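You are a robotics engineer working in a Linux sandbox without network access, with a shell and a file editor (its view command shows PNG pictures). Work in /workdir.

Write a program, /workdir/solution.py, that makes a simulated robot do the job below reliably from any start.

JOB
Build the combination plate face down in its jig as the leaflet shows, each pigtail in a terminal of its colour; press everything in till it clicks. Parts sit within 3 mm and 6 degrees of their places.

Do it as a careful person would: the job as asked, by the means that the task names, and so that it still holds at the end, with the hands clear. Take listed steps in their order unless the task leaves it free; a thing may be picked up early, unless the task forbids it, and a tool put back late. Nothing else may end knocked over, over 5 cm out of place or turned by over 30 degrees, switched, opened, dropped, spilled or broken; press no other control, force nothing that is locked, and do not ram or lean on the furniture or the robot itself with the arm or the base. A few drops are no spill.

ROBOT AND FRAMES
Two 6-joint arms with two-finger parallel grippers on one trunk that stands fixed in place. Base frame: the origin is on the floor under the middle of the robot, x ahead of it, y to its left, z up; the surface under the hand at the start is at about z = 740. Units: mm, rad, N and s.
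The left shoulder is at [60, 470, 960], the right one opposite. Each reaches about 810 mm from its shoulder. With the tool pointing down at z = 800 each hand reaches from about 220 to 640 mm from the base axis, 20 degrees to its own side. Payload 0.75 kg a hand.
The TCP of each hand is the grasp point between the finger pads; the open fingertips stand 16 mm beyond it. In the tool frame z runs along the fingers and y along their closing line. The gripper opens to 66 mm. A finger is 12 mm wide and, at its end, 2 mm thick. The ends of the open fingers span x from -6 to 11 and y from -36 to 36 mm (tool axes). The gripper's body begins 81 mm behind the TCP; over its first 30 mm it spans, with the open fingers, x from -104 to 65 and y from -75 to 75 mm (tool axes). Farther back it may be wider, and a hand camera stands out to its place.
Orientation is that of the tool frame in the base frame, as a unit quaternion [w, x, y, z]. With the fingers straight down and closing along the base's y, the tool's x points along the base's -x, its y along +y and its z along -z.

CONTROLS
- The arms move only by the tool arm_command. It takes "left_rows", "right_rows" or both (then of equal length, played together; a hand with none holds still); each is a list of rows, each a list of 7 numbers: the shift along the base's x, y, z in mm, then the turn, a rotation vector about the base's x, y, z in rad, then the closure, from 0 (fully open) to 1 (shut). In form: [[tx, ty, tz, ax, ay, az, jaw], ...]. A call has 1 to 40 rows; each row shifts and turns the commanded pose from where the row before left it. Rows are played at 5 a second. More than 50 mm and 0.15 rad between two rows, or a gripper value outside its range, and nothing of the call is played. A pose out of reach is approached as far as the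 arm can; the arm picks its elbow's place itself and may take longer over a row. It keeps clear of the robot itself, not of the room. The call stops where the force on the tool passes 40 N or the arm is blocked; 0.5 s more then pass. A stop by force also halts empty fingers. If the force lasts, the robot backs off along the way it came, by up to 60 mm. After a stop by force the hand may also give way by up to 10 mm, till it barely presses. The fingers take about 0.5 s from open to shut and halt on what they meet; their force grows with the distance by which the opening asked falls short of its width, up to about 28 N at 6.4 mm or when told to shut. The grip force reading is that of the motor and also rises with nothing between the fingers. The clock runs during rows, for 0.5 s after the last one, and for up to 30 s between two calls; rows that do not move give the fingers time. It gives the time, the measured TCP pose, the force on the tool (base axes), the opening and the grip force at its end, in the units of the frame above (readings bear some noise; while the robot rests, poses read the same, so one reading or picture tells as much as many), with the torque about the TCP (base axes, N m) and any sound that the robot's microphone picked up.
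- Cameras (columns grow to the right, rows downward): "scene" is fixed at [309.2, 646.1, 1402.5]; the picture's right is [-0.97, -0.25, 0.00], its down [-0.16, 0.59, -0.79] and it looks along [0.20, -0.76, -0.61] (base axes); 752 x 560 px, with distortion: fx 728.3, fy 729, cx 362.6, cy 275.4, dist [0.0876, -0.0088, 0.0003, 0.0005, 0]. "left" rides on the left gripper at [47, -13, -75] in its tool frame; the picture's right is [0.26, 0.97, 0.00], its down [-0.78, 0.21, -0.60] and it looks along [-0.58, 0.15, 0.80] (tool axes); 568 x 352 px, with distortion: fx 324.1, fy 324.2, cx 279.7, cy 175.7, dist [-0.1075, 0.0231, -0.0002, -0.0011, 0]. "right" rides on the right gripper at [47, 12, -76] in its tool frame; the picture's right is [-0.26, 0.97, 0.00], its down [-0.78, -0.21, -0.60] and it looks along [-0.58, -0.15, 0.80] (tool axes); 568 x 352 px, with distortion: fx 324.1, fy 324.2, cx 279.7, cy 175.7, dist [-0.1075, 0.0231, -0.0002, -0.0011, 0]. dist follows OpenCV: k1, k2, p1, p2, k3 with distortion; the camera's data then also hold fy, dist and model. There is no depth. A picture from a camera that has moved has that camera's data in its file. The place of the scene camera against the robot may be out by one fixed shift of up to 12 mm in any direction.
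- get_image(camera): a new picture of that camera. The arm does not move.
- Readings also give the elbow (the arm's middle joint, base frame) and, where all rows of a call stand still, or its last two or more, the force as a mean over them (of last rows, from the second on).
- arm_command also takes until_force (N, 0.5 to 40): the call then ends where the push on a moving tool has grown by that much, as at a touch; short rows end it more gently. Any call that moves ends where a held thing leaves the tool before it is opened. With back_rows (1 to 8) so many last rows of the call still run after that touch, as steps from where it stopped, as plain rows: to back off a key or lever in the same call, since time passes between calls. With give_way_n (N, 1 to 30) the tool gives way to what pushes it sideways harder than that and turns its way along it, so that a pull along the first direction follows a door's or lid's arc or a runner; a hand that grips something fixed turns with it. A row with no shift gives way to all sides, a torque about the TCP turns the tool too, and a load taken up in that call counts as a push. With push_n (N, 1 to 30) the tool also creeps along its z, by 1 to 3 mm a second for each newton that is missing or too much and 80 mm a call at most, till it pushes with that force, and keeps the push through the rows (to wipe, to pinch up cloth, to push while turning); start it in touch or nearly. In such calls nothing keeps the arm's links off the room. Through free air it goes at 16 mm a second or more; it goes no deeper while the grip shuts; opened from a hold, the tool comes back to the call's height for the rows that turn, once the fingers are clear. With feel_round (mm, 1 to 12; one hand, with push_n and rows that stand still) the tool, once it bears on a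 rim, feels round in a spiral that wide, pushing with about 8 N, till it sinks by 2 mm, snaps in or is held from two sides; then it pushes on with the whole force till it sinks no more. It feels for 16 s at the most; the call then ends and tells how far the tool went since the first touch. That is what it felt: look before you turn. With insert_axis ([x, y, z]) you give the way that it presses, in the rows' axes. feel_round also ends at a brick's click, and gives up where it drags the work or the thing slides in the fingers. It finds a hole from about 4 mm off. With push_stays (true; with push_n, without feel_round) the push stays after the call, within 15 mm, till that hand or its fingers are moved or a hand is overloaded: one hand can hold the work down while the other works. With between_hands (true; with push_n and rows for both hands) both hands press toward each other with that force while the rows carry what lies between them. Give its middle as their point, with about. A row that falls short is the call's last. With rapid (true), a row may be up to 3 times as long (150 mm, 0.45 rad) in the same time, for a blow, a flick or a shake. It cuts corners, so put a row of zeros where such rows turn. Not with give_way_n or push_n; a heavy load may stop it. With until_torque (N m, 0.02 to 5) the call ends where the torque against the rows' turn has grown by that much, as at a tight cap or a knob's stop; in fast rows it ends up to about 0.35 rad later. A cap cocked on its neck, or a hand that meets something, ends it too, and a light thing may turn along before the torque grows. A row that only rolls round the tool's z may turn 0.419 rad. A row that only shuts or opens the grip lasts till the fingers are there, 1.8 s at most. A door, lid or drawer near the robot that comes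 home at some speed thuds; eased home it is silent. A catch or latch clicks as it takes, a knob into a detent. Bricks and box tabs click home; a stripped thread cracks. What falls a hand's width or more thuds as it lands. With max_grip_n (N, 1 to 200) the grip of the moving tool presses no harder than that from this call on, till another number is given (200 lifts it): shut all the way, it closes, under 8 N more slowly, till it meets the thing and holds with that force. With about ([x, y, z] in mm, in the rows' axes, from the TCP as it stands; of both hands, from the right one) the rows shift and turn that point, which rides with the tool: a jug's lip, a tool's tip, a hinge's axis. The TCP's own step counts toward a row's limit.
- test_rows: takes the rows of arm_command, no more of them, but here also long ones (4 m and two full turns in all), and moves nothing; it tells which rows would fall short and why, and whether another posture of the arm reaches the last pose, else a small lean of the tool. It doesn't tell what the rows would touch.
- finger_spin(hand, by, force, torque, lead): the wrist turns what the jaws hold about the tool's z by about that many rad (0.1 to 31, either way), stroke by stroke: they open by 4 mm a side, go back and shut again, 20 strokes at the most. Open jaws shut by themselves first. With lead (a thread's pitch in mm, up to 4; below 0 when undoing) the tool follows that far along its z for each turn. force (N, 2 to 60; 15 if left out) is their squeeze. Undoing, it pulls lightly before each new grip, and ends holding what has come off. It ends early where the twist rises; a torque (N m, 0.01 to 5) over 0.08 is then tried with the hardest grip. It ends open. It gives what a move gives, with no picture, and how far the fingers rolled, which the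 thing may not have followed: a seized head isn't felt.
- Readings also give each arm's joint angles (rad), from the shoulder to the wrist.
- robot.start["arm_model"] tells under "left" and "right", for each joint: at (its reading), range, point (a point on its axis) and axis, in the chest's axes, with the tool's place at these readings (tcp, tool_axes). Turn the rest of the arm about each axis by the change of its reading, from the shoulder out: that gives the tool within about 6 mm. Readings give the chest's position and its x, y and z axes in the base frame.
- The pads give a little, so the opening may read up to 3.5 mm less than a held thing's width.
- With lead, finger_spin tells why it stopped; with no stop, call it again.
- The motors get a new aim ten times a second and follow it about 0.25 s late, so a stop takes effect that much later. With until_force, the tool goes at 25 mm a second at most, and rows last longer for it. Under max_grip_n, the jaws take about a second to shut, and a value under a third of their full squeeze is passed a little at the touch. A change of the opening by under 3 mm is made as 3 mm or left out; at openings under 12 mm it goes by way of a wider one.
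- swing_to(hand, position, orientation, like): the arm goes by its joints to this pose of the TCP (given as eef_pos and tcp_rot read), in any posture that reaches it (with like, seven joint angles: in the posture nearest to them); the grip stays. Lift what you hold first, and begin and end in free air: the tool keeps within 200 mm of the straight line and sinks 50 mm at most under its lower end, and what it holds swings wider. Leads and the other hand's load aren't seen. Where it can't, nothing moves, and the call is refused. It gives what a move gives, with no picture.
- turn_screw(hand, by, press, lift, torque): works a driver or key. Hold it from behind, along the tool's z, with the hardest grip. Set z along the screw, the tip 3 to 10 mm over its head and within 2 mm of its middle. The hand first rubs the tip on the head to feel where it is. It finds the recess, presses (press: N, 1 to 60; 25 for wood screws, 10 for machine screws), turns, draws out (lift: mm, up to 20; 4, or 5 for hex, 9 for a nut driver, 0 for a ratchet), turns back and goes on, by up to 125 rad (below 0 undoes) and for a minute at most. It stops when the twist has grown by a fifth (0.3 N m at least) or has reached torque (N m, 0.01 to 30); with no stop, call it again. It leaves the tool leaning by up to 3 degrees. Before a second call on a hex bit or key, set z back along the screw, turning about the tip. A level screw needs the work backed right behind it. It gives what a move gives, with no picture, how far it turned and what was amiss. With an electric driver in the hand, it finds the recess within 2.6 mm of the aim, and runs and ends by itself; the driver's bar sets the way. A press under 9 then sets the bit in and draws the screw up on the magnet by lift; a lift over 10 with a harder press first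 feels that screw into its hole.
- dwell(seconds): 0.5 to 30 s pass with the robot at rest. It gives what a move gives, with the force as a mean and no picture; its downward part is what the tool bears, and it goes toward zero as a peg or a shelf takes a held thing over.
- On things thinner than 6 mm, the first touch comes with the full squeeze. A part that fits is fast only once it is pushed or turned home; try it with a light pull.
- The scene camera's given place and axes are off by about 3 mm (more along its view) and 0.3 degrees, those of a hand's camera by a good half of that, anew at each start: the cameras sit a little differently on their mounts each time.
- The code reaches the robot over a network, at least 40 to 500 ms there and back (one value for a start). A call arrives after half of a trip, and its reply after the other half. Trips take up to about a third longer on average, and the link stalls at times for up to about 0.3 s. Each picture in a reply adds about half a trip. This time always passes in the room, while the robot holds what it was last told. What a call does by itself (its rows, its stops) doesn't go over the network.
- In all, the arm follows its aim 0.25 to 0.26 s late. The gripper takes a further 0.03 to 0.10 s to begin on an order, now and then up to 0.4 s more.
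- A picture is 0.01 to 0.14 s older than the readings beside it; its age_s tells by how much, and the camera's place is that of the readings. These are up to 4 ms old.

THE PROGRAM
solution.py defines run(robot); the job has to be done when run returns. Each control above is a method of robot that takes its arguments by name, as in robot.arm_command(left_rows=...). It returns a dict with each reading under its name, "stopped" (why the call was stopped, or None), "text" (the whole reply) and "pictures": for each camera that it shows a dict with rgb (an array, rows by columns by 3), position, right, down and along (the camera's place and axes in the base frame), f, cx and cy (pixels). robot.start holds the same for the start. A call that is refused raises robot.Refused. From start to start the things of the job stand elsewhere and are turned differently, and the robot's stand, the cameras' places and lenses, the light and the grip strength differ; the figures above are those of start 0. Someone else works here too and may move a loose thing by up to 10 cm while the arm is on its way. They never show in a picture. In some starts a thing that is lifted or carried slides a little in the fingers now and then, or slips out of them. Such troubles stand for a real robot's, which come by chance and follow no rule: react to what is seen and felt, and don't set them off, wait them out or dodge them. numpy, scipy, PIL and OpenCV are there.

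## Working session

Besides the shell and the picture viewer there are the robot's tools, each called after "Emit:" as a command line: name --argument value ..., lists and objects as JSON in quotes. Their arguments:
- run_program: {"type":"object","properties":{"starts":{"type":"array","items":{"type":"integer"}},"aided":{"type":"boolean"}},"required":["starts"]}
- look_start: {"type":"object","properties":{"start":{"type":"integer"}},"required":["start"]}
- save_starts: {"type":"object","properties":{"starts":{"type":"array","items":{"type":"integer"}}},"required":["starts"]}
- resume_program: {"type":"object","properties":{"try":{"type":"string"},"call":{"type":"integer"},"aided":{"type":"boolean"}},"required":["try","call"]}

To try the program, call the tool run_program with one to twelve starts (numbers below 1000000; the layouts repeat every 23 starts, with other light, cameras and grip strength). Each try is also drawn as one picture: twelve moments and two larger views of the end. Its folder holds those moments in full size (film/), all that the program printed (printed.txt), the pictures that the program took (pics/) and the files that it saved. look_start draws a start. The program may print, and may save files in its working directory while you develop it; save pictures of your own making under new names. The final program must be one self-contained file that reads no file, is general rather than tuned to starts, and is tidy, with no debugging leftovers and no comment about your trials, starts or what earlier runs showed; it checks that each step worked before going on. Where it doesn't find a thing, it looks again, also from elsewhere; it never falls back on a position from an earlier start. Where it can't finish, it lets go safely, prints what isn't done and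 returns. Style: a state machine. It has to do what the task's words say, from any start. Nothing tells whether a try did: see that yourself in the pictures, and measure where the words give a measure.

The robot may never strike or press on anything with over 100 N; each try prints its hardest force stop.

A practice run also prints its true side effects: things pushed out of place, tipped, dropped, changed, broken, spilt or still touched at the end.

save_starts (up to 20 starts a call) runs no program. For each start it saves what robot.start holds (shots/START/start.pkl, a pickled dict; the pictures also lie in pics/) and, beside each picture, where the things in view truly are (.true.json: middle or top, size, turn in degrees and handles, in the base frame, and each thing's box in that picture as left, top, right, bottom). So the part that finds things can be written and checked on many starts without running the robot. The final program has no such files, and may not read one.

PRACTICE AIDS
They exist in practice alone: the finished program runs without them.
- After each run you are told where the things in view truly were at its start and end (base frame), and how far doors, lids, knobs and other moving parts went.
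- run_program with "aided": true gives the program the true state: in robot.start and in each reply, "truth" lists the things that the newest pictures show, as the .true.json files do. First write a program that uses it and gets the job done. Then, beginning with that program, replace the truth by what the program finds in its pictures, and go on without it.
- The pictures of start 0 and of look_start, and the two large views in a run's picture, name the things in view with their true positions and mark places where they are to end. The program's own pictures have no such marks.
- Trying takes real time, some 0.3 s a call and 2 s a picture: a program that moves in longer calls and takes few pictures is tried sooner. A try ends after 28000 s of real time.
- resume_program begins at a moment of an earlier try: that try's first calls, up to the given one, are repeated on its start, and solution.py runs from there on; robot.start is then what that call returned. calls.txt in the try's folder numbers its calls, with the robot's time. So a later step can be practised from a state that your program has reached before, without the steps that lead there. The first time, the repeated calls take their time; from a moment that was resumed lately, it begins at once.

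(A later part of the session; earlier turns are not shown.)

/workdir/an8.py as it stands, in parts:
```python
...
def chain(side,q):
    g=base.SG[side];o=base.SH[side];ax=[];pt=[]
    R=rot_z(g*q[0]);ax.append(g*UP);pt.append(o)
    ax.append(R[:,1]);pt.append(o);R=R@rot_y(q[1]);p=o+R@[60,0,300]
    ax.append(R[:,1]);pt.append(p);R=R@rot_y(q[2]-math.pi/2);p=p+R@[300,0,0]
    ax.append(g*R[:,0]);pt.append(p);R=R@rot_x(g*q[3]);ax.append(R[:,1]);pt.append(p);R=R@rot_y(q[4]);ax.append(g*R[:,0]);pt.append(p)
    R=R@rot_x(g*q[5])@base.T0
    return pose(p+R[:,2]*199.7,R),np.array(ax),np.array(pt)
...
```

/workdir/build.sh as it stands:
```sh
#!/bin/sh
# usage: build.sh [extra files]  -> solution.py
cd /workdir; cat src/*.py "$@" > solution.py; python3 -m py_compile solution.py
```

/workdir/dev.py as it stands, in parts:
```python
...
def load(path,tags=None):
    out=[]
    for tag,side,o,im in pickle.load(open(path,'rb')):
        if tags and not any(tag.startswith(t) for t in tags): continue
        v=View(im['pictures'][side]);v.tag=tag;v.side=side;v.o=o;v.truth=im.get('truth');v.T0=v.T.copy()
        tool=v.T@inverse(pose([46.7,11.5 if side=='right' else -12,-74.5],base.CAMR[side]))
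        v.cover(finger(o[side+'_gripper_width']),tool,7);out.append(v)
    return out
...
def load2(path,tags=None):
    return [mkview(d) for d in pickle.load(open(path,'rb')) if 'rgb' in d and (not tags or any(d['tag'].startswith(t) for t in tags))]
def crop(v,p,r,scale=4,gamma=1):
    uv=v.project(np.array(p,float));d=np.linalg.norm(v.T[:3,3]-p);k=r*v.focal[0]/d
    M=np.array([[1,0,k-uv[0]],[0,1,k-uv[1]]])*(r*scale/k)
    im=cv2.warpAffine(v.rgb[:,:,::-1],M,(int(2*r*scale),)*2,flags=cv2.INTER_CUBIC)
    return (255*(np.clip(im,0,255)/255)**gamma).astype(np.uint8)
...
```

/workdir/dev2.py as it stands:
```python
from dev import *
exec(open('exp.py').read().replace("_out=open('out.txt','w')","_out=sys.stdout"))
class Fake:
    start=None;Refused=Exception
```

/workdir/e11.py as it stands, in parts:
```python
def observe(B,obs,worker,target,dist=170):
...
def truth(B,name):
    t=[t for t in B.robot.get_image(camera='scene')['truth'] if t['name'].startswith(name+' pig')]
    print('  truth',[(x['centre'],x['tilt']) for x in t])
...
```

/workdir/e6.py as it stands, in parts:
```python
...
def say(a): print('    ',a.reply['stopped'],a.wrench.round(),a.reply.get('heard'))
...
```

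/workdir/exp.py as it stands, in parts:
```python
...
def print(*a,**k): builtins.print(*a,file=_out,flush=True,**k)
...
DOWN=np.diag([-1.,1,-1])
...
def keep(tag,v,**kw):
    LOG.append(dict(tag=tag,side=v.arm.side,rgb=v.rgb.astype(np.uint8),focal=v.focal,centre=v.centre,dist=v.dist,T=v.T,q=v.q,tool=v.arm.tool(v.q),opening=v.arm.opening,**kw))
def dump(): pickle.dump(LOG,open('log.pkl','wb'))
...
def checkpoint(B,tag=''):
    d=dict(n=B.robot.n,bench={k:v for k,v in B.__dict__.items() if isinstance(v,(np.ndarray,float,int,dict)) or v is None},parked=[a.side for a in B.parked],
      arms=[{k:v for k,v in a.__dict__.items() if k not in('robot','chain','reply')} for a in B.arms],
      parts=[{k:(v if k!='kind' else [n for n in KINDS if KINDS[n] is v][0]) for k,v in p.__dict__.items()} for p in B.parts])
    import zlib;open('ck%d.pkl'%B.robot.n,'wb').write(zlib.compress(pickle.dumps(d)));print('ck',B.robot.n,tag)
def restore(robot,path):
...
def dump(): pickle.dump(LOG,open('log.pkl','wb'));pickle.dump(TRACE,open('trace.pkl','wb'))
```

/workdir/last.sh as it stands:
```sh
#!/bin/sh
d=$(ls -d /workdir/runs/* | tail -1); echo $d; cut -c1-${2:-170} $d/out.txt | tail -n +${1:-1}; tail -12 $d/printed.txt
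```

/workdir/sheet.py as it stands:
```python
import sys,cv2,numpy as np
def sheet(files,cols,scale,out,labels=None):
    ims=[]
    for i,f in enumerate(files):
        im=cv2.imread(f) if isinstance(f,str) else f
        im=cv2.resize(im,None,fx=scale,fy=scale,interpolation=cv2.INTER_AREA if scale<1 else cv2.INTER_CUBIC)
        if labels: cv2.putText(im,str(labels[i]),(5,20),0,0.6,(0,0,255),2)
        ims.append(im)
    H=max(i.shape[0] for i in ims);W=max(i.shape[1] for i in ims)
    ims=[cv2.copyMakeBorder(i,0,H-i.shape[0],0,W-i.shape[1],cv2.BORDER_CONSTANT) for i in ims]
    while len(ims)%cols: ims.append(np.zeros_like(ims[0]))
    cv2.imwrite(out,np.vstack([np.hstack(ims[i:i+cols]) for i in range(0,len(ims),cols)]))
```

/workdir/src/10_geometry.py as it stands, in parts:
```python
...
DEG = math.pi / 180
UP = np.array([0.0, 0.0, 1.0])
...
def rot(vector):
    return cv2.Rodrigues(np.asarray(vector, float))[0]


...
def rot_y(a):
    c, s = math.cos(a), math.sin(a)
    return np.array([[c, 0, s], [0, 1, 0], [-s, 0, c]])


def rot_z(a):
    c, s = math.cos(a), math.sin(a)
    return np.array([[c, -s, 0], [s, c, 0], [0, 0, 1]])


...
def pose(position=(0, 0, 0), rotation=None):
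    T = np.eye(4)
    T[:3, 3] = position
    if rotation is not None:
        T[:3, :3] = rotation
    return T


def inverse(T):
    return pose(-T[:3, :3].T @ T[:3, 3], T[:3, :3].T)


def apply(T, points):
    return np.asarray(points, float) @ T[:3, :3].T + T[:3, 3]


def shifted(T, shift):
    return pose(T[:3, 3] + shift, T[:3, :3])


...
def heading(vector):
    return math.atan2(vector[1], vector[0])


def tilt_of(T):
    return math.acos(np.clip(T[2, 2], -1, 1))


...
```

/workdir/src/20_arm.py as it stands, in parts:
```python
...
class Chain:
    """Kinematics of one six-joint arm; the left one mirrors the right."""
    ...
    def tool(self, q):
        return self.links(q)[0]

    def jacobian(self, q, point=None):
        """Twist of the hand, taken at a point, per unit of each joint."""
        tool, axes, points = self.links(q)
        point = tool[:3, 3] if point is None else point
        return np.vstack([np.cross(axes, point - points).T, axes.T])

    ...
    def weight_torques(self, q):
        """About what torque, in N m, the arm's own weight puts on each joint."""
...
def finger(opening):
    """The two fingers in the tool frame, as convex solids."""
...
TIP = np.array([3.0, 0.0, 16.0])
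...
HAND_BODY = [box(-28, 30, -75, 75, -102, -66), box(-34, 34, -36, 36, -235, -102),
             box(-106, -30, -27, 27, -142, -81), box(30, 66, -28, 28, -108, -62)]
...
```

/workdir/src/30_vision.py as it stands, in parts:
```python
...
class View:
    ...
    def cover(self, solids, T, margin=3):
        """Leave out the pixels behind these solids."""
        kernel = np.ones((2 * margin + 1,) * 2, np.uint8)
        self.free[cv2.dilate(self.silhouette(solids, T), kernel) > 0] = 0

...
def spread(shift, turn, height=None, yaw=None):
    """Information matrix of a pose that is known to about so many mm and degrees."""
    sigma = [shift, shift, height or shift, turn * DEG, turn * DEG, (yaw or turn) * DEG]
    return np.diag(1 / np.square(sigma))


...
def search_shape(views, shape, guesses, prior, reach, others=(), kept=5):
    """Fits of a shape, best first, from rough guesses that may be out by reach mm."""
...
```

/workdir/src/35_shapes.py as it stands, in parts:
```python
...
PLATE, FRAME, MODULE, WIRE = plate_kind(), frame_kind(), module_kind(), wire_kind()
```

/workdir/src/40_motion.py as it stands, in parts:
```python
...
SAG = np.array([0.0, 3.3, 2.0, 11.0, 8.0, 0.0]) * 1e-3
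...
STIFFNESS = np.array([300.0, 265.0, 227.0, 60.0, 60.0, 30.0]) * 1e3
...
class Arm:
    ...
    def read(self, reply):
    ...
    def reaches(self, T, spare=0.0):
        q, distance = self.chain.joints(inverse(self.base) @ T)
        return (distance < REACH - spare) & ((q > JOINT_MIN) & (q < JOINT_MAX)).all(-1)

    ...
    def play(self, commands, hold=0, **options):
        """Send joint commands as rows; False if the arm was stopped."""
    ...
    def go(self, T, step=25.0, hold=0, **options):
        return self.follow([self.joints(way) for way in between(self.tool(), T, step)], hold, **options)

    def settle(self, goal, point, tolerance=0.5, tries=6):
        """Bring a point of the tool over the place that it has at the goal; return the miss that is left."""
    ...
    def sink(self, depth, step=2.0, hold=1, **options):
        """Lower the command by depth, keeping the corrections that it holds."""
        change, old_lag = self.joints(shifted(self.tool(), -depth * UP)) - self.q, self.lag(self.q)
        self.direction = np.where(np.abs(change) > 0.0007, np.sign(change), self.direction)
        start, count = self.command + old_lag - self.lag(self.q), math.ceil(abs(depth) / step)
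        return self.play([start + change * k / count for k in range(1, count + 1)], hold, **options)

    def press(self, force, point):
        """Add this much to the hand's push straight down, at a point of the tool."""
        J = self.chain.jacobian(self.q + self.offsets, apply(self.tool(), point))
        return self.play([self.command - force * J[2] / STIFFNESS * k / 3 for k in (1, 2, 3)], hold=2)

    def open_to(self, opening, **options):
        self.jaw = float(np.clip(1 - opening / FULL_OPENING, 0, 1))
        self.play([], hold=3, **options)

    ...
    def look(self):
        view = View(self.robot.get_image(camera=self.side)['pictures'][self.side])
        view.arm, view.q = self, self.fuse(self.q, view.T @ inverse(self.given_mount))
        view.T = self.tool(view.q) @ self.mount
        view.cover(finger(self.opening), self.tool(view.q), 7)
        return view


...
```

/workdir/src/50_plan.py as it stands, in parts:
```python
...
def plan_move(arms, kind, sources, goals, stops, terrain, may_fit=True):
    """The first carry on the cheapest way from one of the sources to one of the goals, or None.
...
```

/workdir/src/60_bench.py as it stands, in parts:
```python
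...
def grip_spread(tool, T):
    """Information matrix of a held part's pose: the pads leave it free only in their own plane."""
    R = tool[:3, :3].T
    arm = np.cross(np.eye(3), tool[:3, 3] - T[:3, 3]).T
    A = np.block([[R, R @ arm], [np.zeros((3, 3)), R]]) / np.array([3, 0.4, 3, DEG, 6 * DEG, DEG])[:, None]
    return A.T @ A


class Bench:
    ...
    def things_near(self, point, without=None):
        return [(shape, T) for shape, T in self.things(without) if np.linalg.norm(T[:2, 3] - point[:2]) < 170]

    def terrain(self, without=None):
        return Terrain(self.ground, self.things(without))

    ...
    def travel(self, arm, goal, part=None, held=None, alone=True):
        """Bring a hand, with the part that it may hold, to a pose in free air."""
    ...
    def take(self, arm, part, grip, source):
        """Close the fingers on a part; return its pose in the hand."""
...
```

View /workdir/v/h.png

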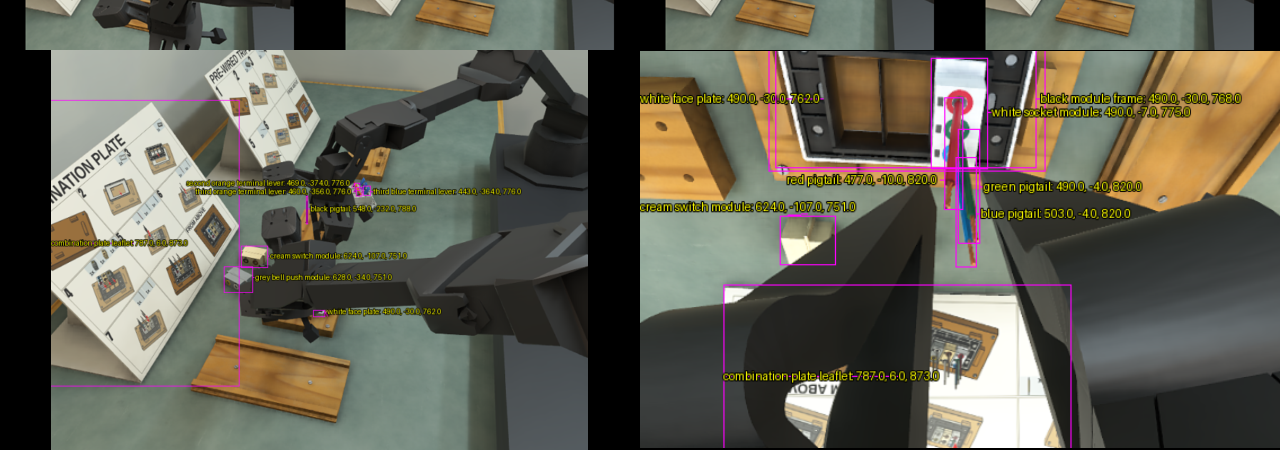

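```bash
cd /workdir && cat > e12.py <<'E'
def run(robot):
    B=restore(robot,'/workdir/runs/026_start0/ck241.pkl');r,l=B.arms
    try:
        S=B.parts[2]
        for name,x,az,az2 in (('blue',13,110,110),('green',0,110,110)):
            p=[p for p in B.parts if p.name==name][0];mouth=S.T@pose([x,0,34])
            mv=min((m for m in (plan_move([r],WIRE,[(p.T@pose(rotation=rot_z(a*DEG)),0)],[mouth@pose([0,0,-11],rot_z(a*DEG))],[],B.terrain(p)) for a in range(0,360,10)) if m),key=lambda m:m.cost)
            print(name,'move %.2f'%mv.cost,mv.grip.T[:3,3],[(round(tilt_of(T@mv.grip.T@pose(rotation=DOWN))/DEG),round(heading((T@mv.grip.T)[:3,2])/DEG)) for T in (mv.source,mv.target)])
            held=B.take(r,p,mv.grip,mv.source);r.go(shifted(r.tool(),20*UP),4)
            goal=mv.target@inverse(held);B.travel(r,shifted(goal,35*UP),p,held)
            observe(B,l,r,mouth[:3,3]+[0,0,25])
            def see(tag):
                vs=[l.look(),r.look()];tool=r.tool();T=tool@held
                vs[0].cover(finger(r.opening)+HAND_BODY,tool,3)
                f=search_shape(vs,WIRE.shape,[T],grip_spread(tool,T),4,B.things_near(mouth[:3,3],p))[0]
                for v in vs: keep(name+tag,v,P=f.T,mouth=mouth)
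                print('  seen %.2f'%f.support,'tip',f.T[:3,3]-mouth[:3,3],'lean',f.T[:2,2]/DEG);return f.T
            def tell(t): T=r.tool()@held;print('  ',t,T[:3,3]-mouth[:3,3],T[:2,2]/DEG,end='');say(r)
            T=see('hover');held=inverse(r.tool())@T;goal=mv.target@inverse(held)
            r.go(shifted(goal,22*UP),5);r.go(shifted(goal,16*UP),3,hold=1);m=r.settle(shifted(goal,16*UP),held[:3,3]);tell('hover')
            for h in (13,10,8,6,4,2,0):
                r.sink(r.tool()[2,3]-goal[2,3]-h);r.settle(shifted(goal,h*UP),held[:3,3],0.5,2);tell('h%d'%h)
                if h in(8,0): see('h%d'%h)
            c0=r.command
            for k in range(4):
                r.press(4,held[:3,3]);tell('press')
                if r.reply.get('heard') or r.reply['stopped']: break
            see('pressed');r.play([c0],1);tell('relaxed')
            if name=='blue':
                for k in range(6): r.press(-5,held[:3,3]);tell('pull')
                see('pulled')
                r.go(shifted(goal,3*UP),2);r.go(goal,2)
            r.open_to(mv.grip.opening);r.go(shifted(r.tool(),-25*r.tool()[:3,2]),5);r.go(shifted(r.tool(),30*UP),8)
            p.T=mouth@pose([0,0,-11]);truth(B,name);checkpoint(B)
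    finally: dump()
E
./build.sh exp.py e6.py e11.py e12.py
```

```text
(no output)
```

Emit:
resume_program --try "026_start0" --call 241 --aided true

```text
start 0: the program ran to its end; ended at 562 s after 128 calls; force stops 0; side effects: none; picture: runs/028_start0/film.png
truly, at the start (base frame, mm): white face plate middle [313.0, -52.0, 744.0], turned 64.0 degrees; black module frame middle [558.0, 168.0, 761.0], turned -129.0 degrees; white socket module middle [311.0, -208.0, 751.0], turned 84.0 degrees; cream switch module middle [624.0, -107.0, 751.0], turned 88.0 degrees; grey bell push module middle [628.0, -34.0, 751.0], turned 68.0 degrees; blue pigtail middle [548.0, -168.0, 788.0], turned -90.0 degrees; green pigtail middle [549.0, -200.0, 788.0], turned -90.0 degrees; red pigtail middle [511.0, -167.0, 788.0], turned -90.0 degrees; black pigtail middle [548.0, -232.0, 788.0], turned -90.0 degrees; brown pigtail middle [511.0, -198.0, 788.0], turned -90.0 degrees; yellow pigtail middle [547.0, -264.0, 788.0], turned -90.0 degrees; white pigtail middle [512.0, -232.0, 788.0], turned -90.0 degrees; third blue terminal lever middle [443.0, -364.0, 776.0], turned to 60.0 degrees (shut 0.0, open 60.0); third orange terminal lever middle [460.0, -356.0, 776.0], turned to 60.0 degrees (shut 0.0, open 60.0); second blue terminal lever middle [452.0, -382.0, 776.0], turned to 60.0 degrees (shut 0.0, open 60.0); second orange terminal lever middle [469.0, -374.0, 776.0], turned to 60.0 degrees (shut 0.0, open 60.0)
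truly, at the end (base frame, mm): white face plate middle [491.0, -30.0, 762.0], turned -90.0 degrees; black module frame middle [491.0, -30.0, 768.0], turned -90.0 degrees; white socket module middle [491.0, -6.0, 775.0], turned -90.0 degrees; cream switch module middle [624.0, -107.0, 751.0], turned 88.0 degrees; grey bell push module middle [628.0, -34.0, 751.0], turned 68.0 degrees; blue pigtail middle [506.0, -7.0, 820.0], turned -91.0 degrees; green pigtail middle [404.0, -15.0, 752.0], turned -91.0 degrees; red pigtail middle [511.0, -167.0, 788.0], turned -90.0 degrees; black pigtail middle [548.0, -232.0, 788.0], turned -90.0 degrees; brown pigtail middle [511.0, -198.0, 788.0], turned -90.0 degrees; white pigtail middle [512.0, -232.0, 788.0], turned -90.0 degrees; combination plate leaflet middle [787.0, 6.0, 873.0], turned -90.0 degrees; third orange terminal lever middle [460.0, -356.0, 776.0], turned to 60.0 degrees (shut 0.0, open 60.0); third blue terminal lever middle [443.0, -364.0, 776.0], turned to 60.0 degrees (shut 0.0, open 60.0); second orange terminal lever middle [469.0, -374.0, 776.0], turned to 60.0 degrees (shut 0.0, open 60.0); second blue terminal lever middle [452.0, -382.0, 776.0], turned to 60.0 degrees (shut 0.0, open 60.0)
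truly, parts that move: third blue terminal lever turns from 0 (shut) to 60 (open) degrees: 60 at the start, 60 to 60 on the way, 60 at the end; third orange terminal lever turns from 0 (shut) to 60 (open) degrees: 60 at the start, 60 to 60 on the way, 60 at the end; second blue terminal lever turns from 0 (shut) to 60 (open) degrees: 60 at the start, 60 to 60 on the way, 60 at the end; second orange terminal lever turns from 0 (shut) to 60 (open) degrees: 60 at the start, 60 to 60 on the way, 60 at the end; first orange terminal lever turns from 0 (shut) to 60 (open) degrees: 60 at the start, 60 to 60 on the way, 60 at the end
```

```bash
cd /workdir && ./last.sh 1 150
```

```text
/workdir/runs/028_start0
blue move 0.65 [-0.08  0.   50.54] [(21, 25), (20, 20)]
take blue miss 0.8 [0.25 0.33 1.67] [-0.35 -0.2   0.12] width 2.1 of 3.5
  obs 200 2.587880737750934 [-0.42 -0.87 -0.24]
  seen 0.80 tip [ 3.84  0.37 23.59] lean [-3.17 -0.84]
   hover [-0.13 -0.4   2.39] [-0.01  0.21]     None [-11. -13.  -0. 200. -90.  60.] None
   h13 [ 0.14 -0.16  1.8 ] [-0.06  0.15]     None [ -11.  -14.   -0.  160. -100.   40.] None
   h10 [ 0.19  0.23 -4.01] [-0.5   0.36]     None [  -7.   -9.   -0.  110. -140.   50.] None
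   h8 [ 0.17  0.4  -3.99] [-0.5   0.35]     None [  -4.   -7.   -1.   90. -120.   50.] None
  seen 0.87 tip [ 1.26  1.31 -3.58] lean [-2.14 -0.62]
   h6 [ 0.71  0.05 -5.48] [-0.68  0.33]     None [-11. -13.  -0.   0.  20.  10.] None
   h4 [-0.36 -0.75 -6.78] [-0.21  0.41]     None [ -13.  -14.   -2.  190. -160.   70.] None
   h2 [ 0.29 -0.12 -9.44] [-0.33  0.24]     None [-12. -14.   0. -30.  40. -20.] None
   h0 [ -0.93  -1.16 -11.31] [0.01 0.47]     None [ -12.  -15.   -0.  140. -180.  -10.] None
  seen 0.84 tip [ -0.02  -0.08 -12.71] lean [-1.61 -0.78]
   press [ -1.03  -1.16 -13.7 ] [-0.03  0.42]     None [  -6.   -8.    7.  240. -120.   40.] None
   press [ -2.14  -1.95 -14.45] [0.26 0.6 ]     None [   8.   11.   13. -130.  200.  -10.] None
   press [ -2.05  -2.18 -14.63] [0.29 0.53]     None [  10.   13.   15. -150.  190.  -70.] None
   press [ -2.2   -2.73 -14.95] [0.36 0.6 ]     None [  -3.   -4.   16.  350. -190.   20.] None
  seen 0.87 tip [  0.52  -0.65 -14.99] lean [-3.11 -1.57]
   relaxed [ -2.52  -2.35 -14.33] [0.39 0.57]     None [   0.    2.    2. -180.  160.  -20.] None
   pull [ 1.03 -0.07 -6.35] [-0.28  0.08]     None [  -3.   -4.    0. -160.  240.  -50.] None
   pull [ 5.84  2.97 -2.87] [-1.41 -0.57]     None [   9.    9.    1. -210.   80.  -10.] None
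   pull [ 6.6   4.02 -2.08] [-1.63 -0.77]     None [ -0.  -2.  -3.  30. -20.  50.] None
   pull [9.75 7.7  4.91] [-2.34 -1.57]     None [   8.   10.   -2. -220.  110.    0.] None
   pull [13.67 11.77 16.04] [-3.36 -2.59]     None [  -2.   -4.   -4.  140. -170.   30.] None
   pull [17.48 16.04 28.4 ] [-4.61 -3.9 ]     None [  11.   14.   -2. -120.  130.   10.] None
  seen 0.77 tip [16.38 16.27 31.08] lean [-4.22 -4.3 ]
  truth [([503.0, -6.0, 820.0], 1)]
ck 307 
green move 0.60 [-0.08  0.   50.54] [(20, 16), (20, 10)]
take green miss 0.4 [1.83 0.17 2.65] [ 0.27 -0.66 -0.12] width 2.1 of 3.5
  obs 200 1.9541785894481616 [-0.43 -0.87 -0.24]
  seen 0.87 tip [ 1.23 -0.38 24.54] lean [-1.41 -0.07]
   hover [-0.26 -1.04  1.64] [0.18 0.14]     None [-11. -15.   0.  50.  40.  30.] None
   h13 [-0.13  1.42  2.2 ] [-0.03 -0.31]     None [  -2.   -3.    0.  160. -190.   70.] None
   h10 [-1.01 -0.93 -1.27] [0.14 0.42]     None [ -4.  -6.   1.  50. -30.   0.] None
   h8 [-0.93 -0.94 -8.46] [-0.25  0.41]     None [   5.    6.    2. -130.  180.  -50.] None
  seen 0.55 tip [-4.01 -1.35 -9.77] lean [6.18 1.48]
   h6 [ 0.7   0.73 -2.14] [-0.32 -0.18]     None [  -3.   -7.    4.  250. -160.   60.] None
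   h4 [ 1.75  1.55 -2.45] [-0.54 -0.38]     None [   2.    2.   10.  150. -140.   60.] None
   h2 [ 1.94  1.65 -2.56] [-0.53 -0.35]     None [  6.   8.  10. -60.  30. -60.] None
   h0 [ 1.3   1.19 -3.17] [-0.38 -0.62]     None [   0.   -0.   12. -190.  120.  -90.] None
  seen 0.77 tip [ 3.36  1.68 -6.56] lean [-1.91 -0.99]
   press [ 1.84  1.8  -3.48] [-0.5  -0.78]     None [  7.   9.  16. -60. 210. -50.] None
   press [ 1.65  1.48 -3.7 ] [-0.51 -0.73]     None [   9.   11.   19. -130.  180.  -40.] None
   press [ 0.39  0.64 -4.08] [-0.19 -0.62]     None [  2.   3.  18.  40.   0. -40.] None
   press [-4.71  0.11 -8.4 ] [ 0.74 -0.37]     None [  2.   4.  20. 100. -40.  20.] None
  seen 0.51 tip [-4.44  0.83 -9.91] lean [ 3.19 -0.39]
   relaxed [-3.79  0.53 -8.39] [ 0.43 -0.32]     None [-14. -14.   7.   0. 180. -10.] None
  truth [([404.0, -15.0, 752.0], 108)]
ck 369 
```

```bash
cd /workdir && cat > h2.py <<'E'
from dev2 import *
V=load2('runs/028_start0/log.pkl')
ims=[]
for v in V:
    if v.tag in('blueh8','blueh0','bluepressed','greenh8','greenh0') :
        c=v.d['mouth'][:3,3]+[0,0,12];im=crop(v,c,30,5)
        ims.append(im)
cv2.imwrite('v/h.png',np.vstack([np.hstack(ims[0::2]),np.hstack(ims[1::2])]))
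E
python3 h2.py
```

```text
(no output)
```

View /workdir/v/h.png

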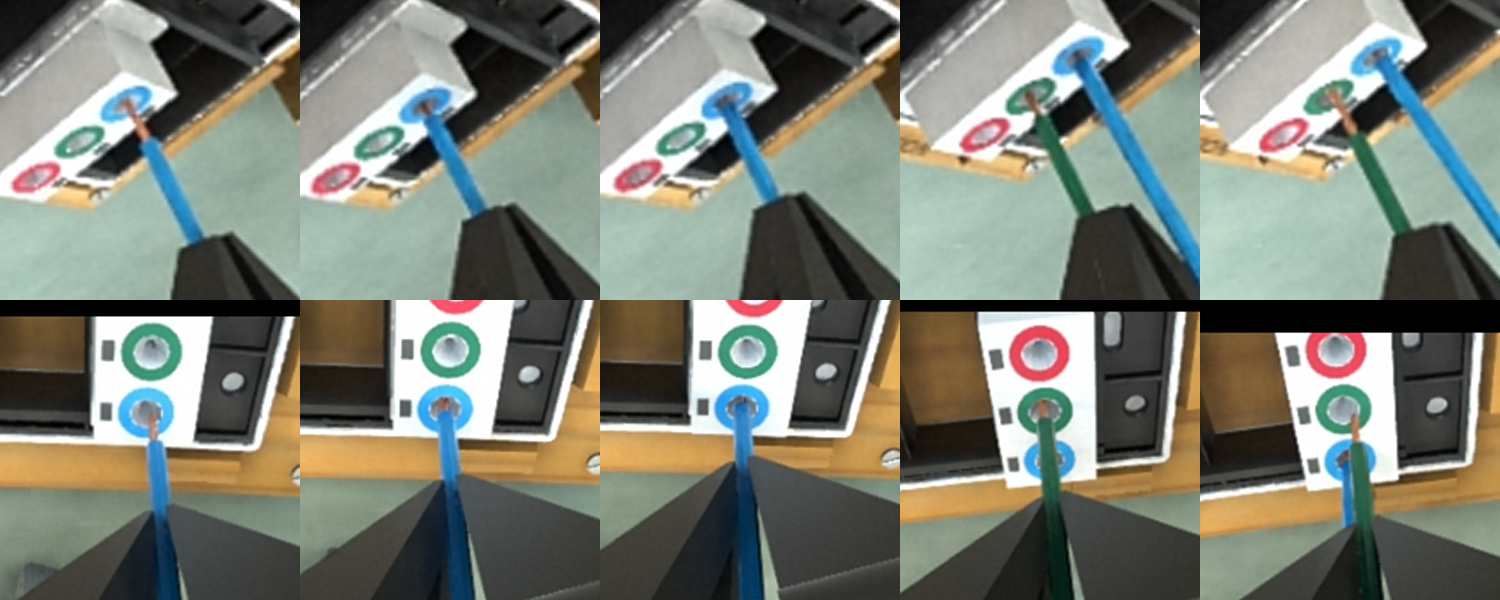

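```bash
cd /workdir && cat > e13.py <<'E'
def run(robot):
    B=restore(robot,'/workdir/runs/028_start0/ck307.pkl');r,l=B.arms
    try:
        S=B.parts[2];p=[p for p in B.parts if p.name=='blue'][0];mouth=S.T@pose([13,0,34])
        def see(tag,both=True):
            vs=[l.look(),r.look()][:1+both];vs[0].cover(finger(r.opening)+HAND_BODY,r.tool(),3)
            f=search_shape(vs,WIRE.shape,[p.T],spread(0.7,3,2,.1),3,B.things_near(mouth[:3,3],p))[0]
            for v in vs: keep('blue'+tag,v,P=f.T,mouth=mouth)
            print('  seen %.2f'%f.support,'tip',f.T[:3,3]-mouth[:3,3],'lean',f.T[:2,2]/DEG);p.T=f.T
        r.open_to(66);see('before');r.open_to(0)
        top=apply(p.T,[0,0,76]);R=r.tool()[:3,:3];R=rot(np.cross(R[:,2],-UP)*0.6)@R
        goal=pose(top-R@TIP,R);print(r.reaches(goal),tilt_of(goal@pose(rotation=DOWN))/DEG)
        r.go(shifted(goal,25*UP),8);r.go(shifted(goal,10*UP),3);r.go(shifted(goal,4*UP),3,hold=1);r.settle(shifted(goal,4*UP),TIP)
        def tell(t): print('  ',t,apply(r.tool(),TIP)-top,end='');say(r)
        tell('hover');r.sink(r.tool()[2,3]-goal[2,3]);tell('sunk');c0=r.command
        for k in range(10):
            r.press(4,TIP);tell('press')
            if k==4: see('pressed',False)
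            if r.reply.get('heard') or r.reply['stopped']: break
        r.go(shifted(r.tool(),20*UP),4);r.open_to(66);see('after');truth(B,'blue');checkpoint(B)
    finally: dump()
E
./build.sh exp.py e6.py e11.py e13.py
```

```text
(no output)
```

Emit:
resume_program --try "028_start0" --call 307 --aided true

```text
start 0: the program ran to its end; ended at 524 s after 31 calls; force stops 0; side effects: none; picture: runs/029_start0/film.png
truly, at the start (base frame, mm): white face plate middle [313.0, -52.0, 744.0], turned 64.0 degrees; black module frame middle [558.0, 168.0, 761.0], turned -129.0 degrees; white socket module middle [311.0, -208.0, 751.0], turned 84.0 degrees; cream switch module middle [624.0, -107.0, 751.0], turned 88.0 degrees; grey bell push module middle [628.0, -34.0, 751.0], turned 68.0 degrees; blue pigtail middle [548.0, -168.0, 788.0], turned -90.0 degrees; green pigtail middle [549.0, -200.0, 788.0], turned -90.0 degrees; red pigtail middle [511.0, -167.0, 788.0], turned -90.0 degrees; black pigtail middle [548.0, -232.0, 788.0], turned -90.0 degrees; brown pigtail middle [511.0, -198.0, 788.0], turned -90.0 degrees; yellow pigtail middle [547.0, -264.0, 788.0], turned -90.0 degrees; white pigtail middle [512.0, -232.0, 788.0], turned -90.0 degrees; third blue terminal lever middle [443.0, -364.0, 776.0], turned to 60.0 degrees (shut 0.0, open 60.0); third orange terminal lever middle [460.0, -356.0, 776.0], turned to 60.0 degrees (shut 0.0, open 60.0); second blue terminal lever middle [452.0, -382.0, 776.0], turned to 60.0 degrees (shut 0.0, open 60.0); second orange terminal lever middle [469.0, -374.0, 776.0], turned to 60.0 degrees (shut 0.0, open 60.0)
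truly, at the end (base frame, mm): white face plate middle [491.0, -29.0, 762.0], turned -90.0 degrees; black module frame middle [491.0, -29.0, 768.0], turned -90.0 degrees; white socket module middle [491.0, -5.0, 775.0], turned -90.0 degrees; cream switch module middle [624.0, -107.0, 751.0], turned 88.0 degrees; grey bell push module middle [628.0, -34.0, 751.0], turned 68.0 degrees; blue pigtail middle [507.0, -4.0, 820.0], turned -29.0 degrees; green pigtail middle [549.0, -200.0, 788.0], turned -90.0 degrees; red pigtail middle [511.0, -167.0, 788.0], turned -90.0 degrees; black pigtail middle [548.0, -232.0, 788.0], turned -90.0 degrees; brown pigtail middle [511.0, -198.0, 788.0], turned -90.0 degrees; yellow pigtail middle [547.0, -264.0, 788.0], turned -90.0 degrees; white pigtail middle [512.0, -232.0, 788.0], turned -90.0 degrees; combination plate leaflet middle [787.0, 6.0, 873.0], turned -90.0 degrees; third orange terminal lever middle [460.0, -356.0, 776.0], turned to 60.0 degrees (shut 0.0, open 60.0); third blue terminal lever middle [443.0, -364.0, 776.0], turned to 60.0 degrees (shut 0.0, open 60.0); second orange terminal lever middle [469.0, -374.0, 776.0], turned to 60.0 degrees (shut 0.0, open 60.0)
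truly, parts that move: third blue terminal lever turns from 0 (shut) to 60 (open) degrees: 60 at the start, 60 to 60 on the way, 60 at the end; third orange terminal lever turns from 0 (shut) to 60 (open) degrees: 60 at the start, 60 to 60 on the way, 60 at the end; second blue terminal lever turns from 0 (shut) to 60 (open) degrees: 60 at the start, 60 to 60 on the way, 60 at the end; second orange terminal lever turns from 0 (shut) to 60 (open) degrees: 60 at the start, 60 to 60 on the way, 60 at the end; first orange terminal lever turns from 0 (shut) to 60 (open) degrees: 60 at the start, 60 to 60 on the way, 60 at the end
```

```bash
cd /workdir && ./last.sh 1 150
```

```text
/workdir/runs/029_start0
  seen 0.88 tip [  0.01  -0.53 -11.64] lean [0.05 0.08]
False 6.775010218494104
   hover [ -1.52  -2.69 -32.43]     None [-0. -1.  0. 90.  0. 30.] None
   sunk [ -8.94  -6.59 -18.94]     None [   9.   11.   -1. -180.  110.  -30.] None
   press [ -9.44  -6.86 -14.39]     None [  -5.   -7.   -3.  130. -150.   30.] None
   press [-11.41  -8.38 -21.9 ]     None [  -4.   -5.   -1.  120. -160.   10.] None
   press [-10.88  -7.76 -16.39]     None [  -7.   -8.    1.  200. -110.   40.] None
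   press [-11.98  -8.47 -21.26]     None [  -3.   -3.    2.  120. -210.    0.] None
   press [-14.79 -11.9  -36.76]     None [   4.    4.    1. -180.  100.  -10.] None
  seen 0.97 tip [  0.66  -0.78 -12.56] lean [ 3.31 -0.41]
   press [-17.52 -14.77 -48.08]     None [  -4.   -5.   -0.   70. -100.    0.] None
   press [-17.04 -13.1  -37.24]     None [ -10.  -10.    2.  110. -150.  -30.] None
   press [-18.69 -15.64 -48.  ]     None [ -7.  -8.   2.  70. -80.  10.] None
   press [-21.5  -18.35 -56.33]     None [ -4.  -5.   3. -50.  20.  10.] None
   press [-22.13 -19.35 -58.07]     None [ -11.  -14.    3.  150. -130.   80.] None
  seen 0.60 tip [  0.75  -0.94 -12.46] lean [3.69 1.25]
  truth [([507.0, -4.0, 820.0], 6)]
ck 338 
```

```bash
cd /workdir && python3 - <<'E'
s=open('e13.py').read()
s=s.replace("R=r.tool()[:3,:3];R=rot(np.cross(R[:,2],-UP)*0.6)@R\n        goal=pose(top-R@TIP,R);",
"a0=heading(top-r.chain.shoulder)\n        goal=[g for g in (pose(top-R@TIP,R) for R in (rot_z(a0)@rot_y(-t*DEG)@DOWN@rot_z(math.pi/2) for t in range(0,40,2))) if r.reaches(shifted(g,25*UP))][0];")
s=s.replace("r.go(shifted(goal,25*UP),8)","B.travel(r,shifted(goal,25*UP),alone=False)")
open('e13.py','w').write(s)
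E
./build.sh exp.py e6.py e11.py e13.py
```

```text
(no output)
```

Emit:
resume_program --try "028_start0" --call 307 --aided true

```text
start 0: the program ran to its end; ended at 501 s after 16 calls; force stops 0; side effects: none; picture: runs/030_start0/film.png
truly, at the start (base frame, mm): white face plate middle [313.0, -52.0, 744.0], turned 64.0 degrees; black module frame middle [558.0, 168.0, 761.0], turned -129.0 degrees; white socket module middle [311.0, -208.0, 751.0], turned 84.0 degrees; cream switch module middle [624.0, -107.0, 751.0], turned 88.0 degrees; grey bell push module middle [628.0, -34.0, 751.0], turned 68.0 degrees; blue pigtail middle [548.0, -168.0, 788.0], turned -90.0 degrees; green pigtail middle [549.0, -200.0, 788.0], turned -90.0 degrees; red pigtail middle [511.0, -167.0, 788.0], turned -90.0 degrees; black pigtail middle [548.0, -232.0, 788.0], turned -90.0 degrees; brown pigtail middle [511.0, -198.0, 788.0], turned -90.0 degrees; yellow pigtail middle [547.0, -264.0, 788.0], turned -90.0 degrees; white pigtail middle [512.0, -232.0, 788.0], turned -90.0 degrees; third blue terminal lever middle [443.0, -364.0, 776.0], turned to 60.0 degrees (shut 0.0, open 60.0); third orange terminal lever middle [460.0, -356.0, 776.0], turned to 60.0 degrees (shut 0.0, open 60.0); second blue terminal lever middle [452.0, -382.0, 776.0], turned to 60.0 degrees (shut 0.0, open 60.0); second orange terminal lever middle [469.0, -374.0, 776.0], turned to 60.0 degrees (shut 0.0, open 60.0)
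truly, at the end (base frame, mm): white face plate middle [489.0, -30.0, 762.0], turned -90.0 degrees; black module frame middle [489.0, -30.0, 768.0], turned -90.0 degrees; white socket module middle [490.0, -6.0, 775.0], turned -90.0 degrees; cream switch module middle [624.0, -107.0, 751.0], turned 88.0 degrees; grey bell push module middle [628.0, -34.0, 751.0], turned 68.0 degrees; blue pigtail middle [503.0, -6.0, 819.0], turned -69.0 degrees; green pigtail middle [549.0, -200.0, 788.0], turned -90.0 degrees; red pigtail middle [511.0, -167.0, 788.0], turned -90.0 degrees; black pigtail middle [548.0, -232.0, 788.0], turned -90.0 degrees; brown pigtail middle [511.0, -198.0, 788.0], turned -90.0 degrees; yellow pigtail middle [547.0, -264.0, 788.0], turned -90.0 degrees; white pigtail middle [512.0, -232.0, 788.0], turned -90.0 degrees; combination plate leaflet middle [787.0, 6.0, 873.0], turned -90.0 degrees; third orange terminal lever middle [460.0, -356.0, 776.0], turned to 60.0 degrees (shut 0.0, open 60.0); third blue terminal lever middle [443.0, -364.0, 776.0], turned to 60.0 degrees (shut 0.0, open 60.0); second orange terminal lever middle [469.0, -374.0, 776.0], turned to 60.0 degrees (shut 0.0, open 60.0)
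truly, parts that move: third blue terminal lever turns from 0 (shut) to 60 (open) degrees: 60 at the start, 60 to 60 on the way, 60 at the end; third orange terminal lever turns from 0 (shut) to 60 (open) degrees: 60 at the start, 60 to 60 on the way, 60 at the end; second blue terminal lever turns from 0 (shut) to 60 (open) degrees: 60 at the start, 60 to 60 on the way, 60 at the end; second orange terminal lever turns from 0 (shut) to 60 (open) degrees: 60 at the start, 60 to 60 on the way, 60 at the end
```

```bash
cd /workdir && ./last.sh 1 150
```

```text
/workdir/runs/030_start0
  seen 0.88 tip [ -0.04  -0.52 -11.64] lean [0.01 0.04]
True 15.999999999999993
   hover [-0.36  0.23  4.38]     None [  14.   16.    0. -100.  190.  -20.] None
   sunk [ 2.46  0.68 -0.23]     None [ 12.  13.  11. -90. 160. -10.] None
   press [ 1.8   0.02 -0.28]     None [  8.   8.  11. -70. 210.  40.] None
   press [ 0.51 -1.05 -1.36]     None [ 6.  6. 12. 30. 20.  0.] snap
  seen 0.84 tip [ -0.03  -0.8  -13.06] lean [ 0.11 -0.11]
  truth [([503.0, -6.0, 819.0], 1)]
ck 323 
```

```bash
cd /workdir; cat > t3.py <<'E'
from dev import *
tr=pickle.load(open(sys.argv[1]+'/trace.pkl','rb'));a,b=int(sys.argv[2]),int(sys.argv[3]);side=sys.argv[4] if len(sys.argv)>4 else 'right'
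C=Chain(side);last=None
f=lambda v:' '.join('%5.1f'%x for x in v*1000)
for t in tr:
    if t['side']!=side: continue
    if last is not None and a<=t['n']<=b:
        ex=-C.jacobian(t['q']).T@t['w']/STIFFNESS
        print(t['n'],t['who'][1][:6].ljust(6),'dc',f(t['cmd']-last['cmd'])[:29],'|dq',f(t['q']-last['q'])[:29],'|ex',f(ex)[:29],'|c-q',f(t['cmd']-t['q']+SAG*C.weight_torques(t['q']))[:29])
    last=t
E
python3 t3.py runs/028_start0 256 292
```

```text
258 follow dc  -9.7  69.6 -127.6  44.9  96. |dq  -8.9  70.9 -113.7  43.6  89. |ex   1.3 -11.4 -19.1  -2.1 -58.8 |c-q  -2.4  24.2  -3.3  -0.7  -0.1
259 follow dc  -0.0   2.6  26.6  -6.2 -24.6 |dq  -1.6   3.1  31.7  -0.4 -33.1 |ex  -0.4   7.3   9.1   0.7  21.4 |c-q  -0.9  23.7  -8.4  -6.5   8.4
260 settle dc   4.2   0.0  -1.7   0.6 -10.5 |dq   2.4   3.8 -10.4  -6.4   1.6 |ex   4.0  -9.0 -17.8   0.4 -58.1 |c-q   0.9  19.9   0.3   0.6  -3.7
261 settle dc   0.0   0.0  -8.0  -3.2  15.1 |dq   0.1   0.6   3.8   0.4   1.2 |ex  -0.3   6.8  10.3   1.2  28.8 |c-q   0.9  19.3 -11.5  -3.0  10.2
262 settle dc   1.6   0.0   1.2  -1.0  -2.1 |dq   0.0  -0.6   1.5  -0.0  -0.4 |ex   2.3  -3.3  -8.3   1.2 -29.6 |c-q   2.5  19.9 -11.8  -4.0   8.5
263 settle dc   0.0   0.0   0.3  -0.6   0.0 |dq  -0.0   0.6  -1.5   0.0   0.4 |ex  -0.9   6.8   9.0  -0.1  22.6 |c-q   2.5  19.3 -10.0  -4.6   8.1
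264 settle dc  -0.0   0.0  -1.9  -0.4   0.0 |dq   0.1  -0.0   0.1   0.0   0.1 |ex  -0.1   2.4   3.0   0.2   7.8 |c-q   2.4  19.4 -11.9  -5.0   8.0
265 settle dc   0.0   0.0  -0.7  -0.6  -0.0 |dq  -0.2  -0.9  -4.3  -0.5   3.6 |ex   1.6  -7.1 -15.6  -2.2 -52.3 |c-q   2.6  20.3  -8.3  -5.1   4.4
266 sink   dc  -0.0   0.2  14.5  -0.1  -8.6 |dq  -0.2   2.0  12.8  -0.3 -11.7 |ex  -0.0   5.9   9.2   1.3  25.7 |c-q   2.8  18.5  -6.6  -4.8   7.5
267 settle dc  -0.0   0.0  -6.1  -0.8   0.0 |dq   0.2  -0.9 -12.8  -0.1   9.6 |ex   3.4  -7.9 -16.7   0.5 -56.0 |c-q   2.6  19.4   0.1  -5.5  -2.1
268 sink   dc  -0.0   1.6  18.0  -0.4  -7.7 |dq   3.2   2.4  26.3 -10.2 -20.6 |ex  -1.3   7.5   8.4   0.2  18.5 |c-q  -0.6  18.6  -8.2   4.3  10.8
269 settle dc   3.1   0.0  -4.2  -9.6 -14.7 |dq   0.3  -0.9  -5.7  -1.8  -1.3 |ex   3.1  -6.7 -15.4  -0.5 -54.8 |c-q   2.2  19.6  -6.6  -3.5  -2.6
270 settle dc   0.0   0.0  -3.6   8.6  12.0 |dq   0.0   0.0  -2.8   2.2   1.1 |ex   1.4  -4.7 -10.1   0.2 -33.0 |c-q   2.2  19.5  -7.4   2.9   8.3
271 sink   dc   0.0  -0.7  -2.0   0.2   2.7 |dq   0.2   0.6  -1.3   0.1   0.5 |ex   2.4  -5.1  -8.3   1.9 -23.8 |c-q   2.0  18.2  -8.1   3.0  10.4
274 sink   dc  -0.0   0.7  13.9  -0.2 -10.9 |dq   0.8   1.1  18.7  -0.3 -13.9 |ex  -1.3   6.9  10.7   1.1  29.3 |c-q   1.2  17.8 -12.9   3.1  13.4
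275 settle dc   0.0   0.0   1.4  -9.0   0.0 |dq  -0.5  -1.2  -6.8   0.4  10.5 |ex   2.0  -7.0 -14.5  -1.6 -46.6 |c-q   1.7  19.0  -4.7  -6.3   2.9
276 settle dc  -5.2   0.0  -4.2   0.0  -9.5 |dq   0.4  -0.5  -5.1  -5.8  -3.5 |ex   1.6  -8.3 -17.0  -2.3 -56.2 |c-q  -3.9  19.5  -3.9  -0.5  -3.1
277 sink   dc  -0.0   1.1  13.8  -0.2  -4.0 |dq  -0.2   1.4   8.8  -1.5  -8.9 |ex   0.0   7.5  10.0   2.0  24.3 |c-q  -3.7  19.2   1.1   0.8   1.9
278 settle dc   0.0   0.0  -8.9   6.4   7.0 |dq  -0.2   0.8  -8.6   0.1   7.1 |ex   3.2  -7.8 -16.2  -0.8 -52.6 |c-q  -3.5  18.4   0.9   7.1   1.8
279 settle dc   0.0   0.0   0.0   2.7   5.9 |dq  -1.5   0.1  -1.9   8.4   7.0 |ex   0.3 -11.7 -19.7  -4.5 -57.8 |c-q  -2.0  18.3   2.8   1.3   0.7
280 sink   dc  -0.0   1.6  13.7  -0.3 -12.2 |dq  -0.2   1.5  12.4   0.3 -12.5 |ex   0.1   6.4   5.0   1.9   4.8 |c-q  -1.8  18.5   4.0   0.7   0.9
281 settle dc   0.0   0.0 -10.7   0.0  -6.1 |dq  -0.1   0.7  -7.4  -0.5   1.7 |ex   1.9  -8.3 -17.3  -1.8 -57.7 |c-q  -1.7  17.8   0.8   1.1  -6.8
282 sink   dc  -0.0   1.2  11.2  -0.2  -4.0 |dq  -0.1   1.0   5.4  -1.2  -9.3 |ex   0.5   8.5   9.4   2.8  19.3 |c-q  -1.6  18.0   6.6   2.1  -1.5
283 settle dc   0.0   0.0   0.0   3.8   9.7 |dq  -0.3   0.1   5.9   1.4  -1.7 |ex  -0.2  13.7  10.5   2.7  13.5 |c-q  -1.3  17.9   0.7   4.6   9.9
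284 settle dc   0.0   0.0  -6.3   0.0   0.0 |dq  -0.0   0.8  -9.9   2.2  14.5 |ex   3.4  -9.0 -17.8   0.8 -56.4 |c-q  -1.3  17.2   4.3   2.4  -4.6
287 press  dc   0.0   9.6   6.1   2.0   3.2 |dq   0.0  -0.7   9.6  -0.3 -10.0 |ex   1.0  12.8   2.0   2.3 -21.3 |c-q  -1.3  27.5   0.8   4.7   8.5
288 press  dc   0.0   9.6   6.1   2.0   3.2 |dq  -0.1   0.9  -0.4   2.0   5.1 |ex  -3.8  36.2  31.6   4.1  49.8 |c-q  -1.2  36.2   7.3   4.7   6.6
289 press  dc   0.0   9.6   6.1   2.0   3.1 |dq  -0.8  -1.8   4.1   1.2  -2.9 |ex  -2.6  44.1  39.0   8.0  62.5 |c-q  -0.4  47.5   9.3   5.5  12.6
290 press  dc   0.0   9.6   6.1   2.0   3.1 |dq  -0.5  -0.2   1.3   0.3   0.8 |ex   0.8  37.2  21.6   8.2   5.9 |c-q   0.1  57.3  14.2   7.2  15.0
```

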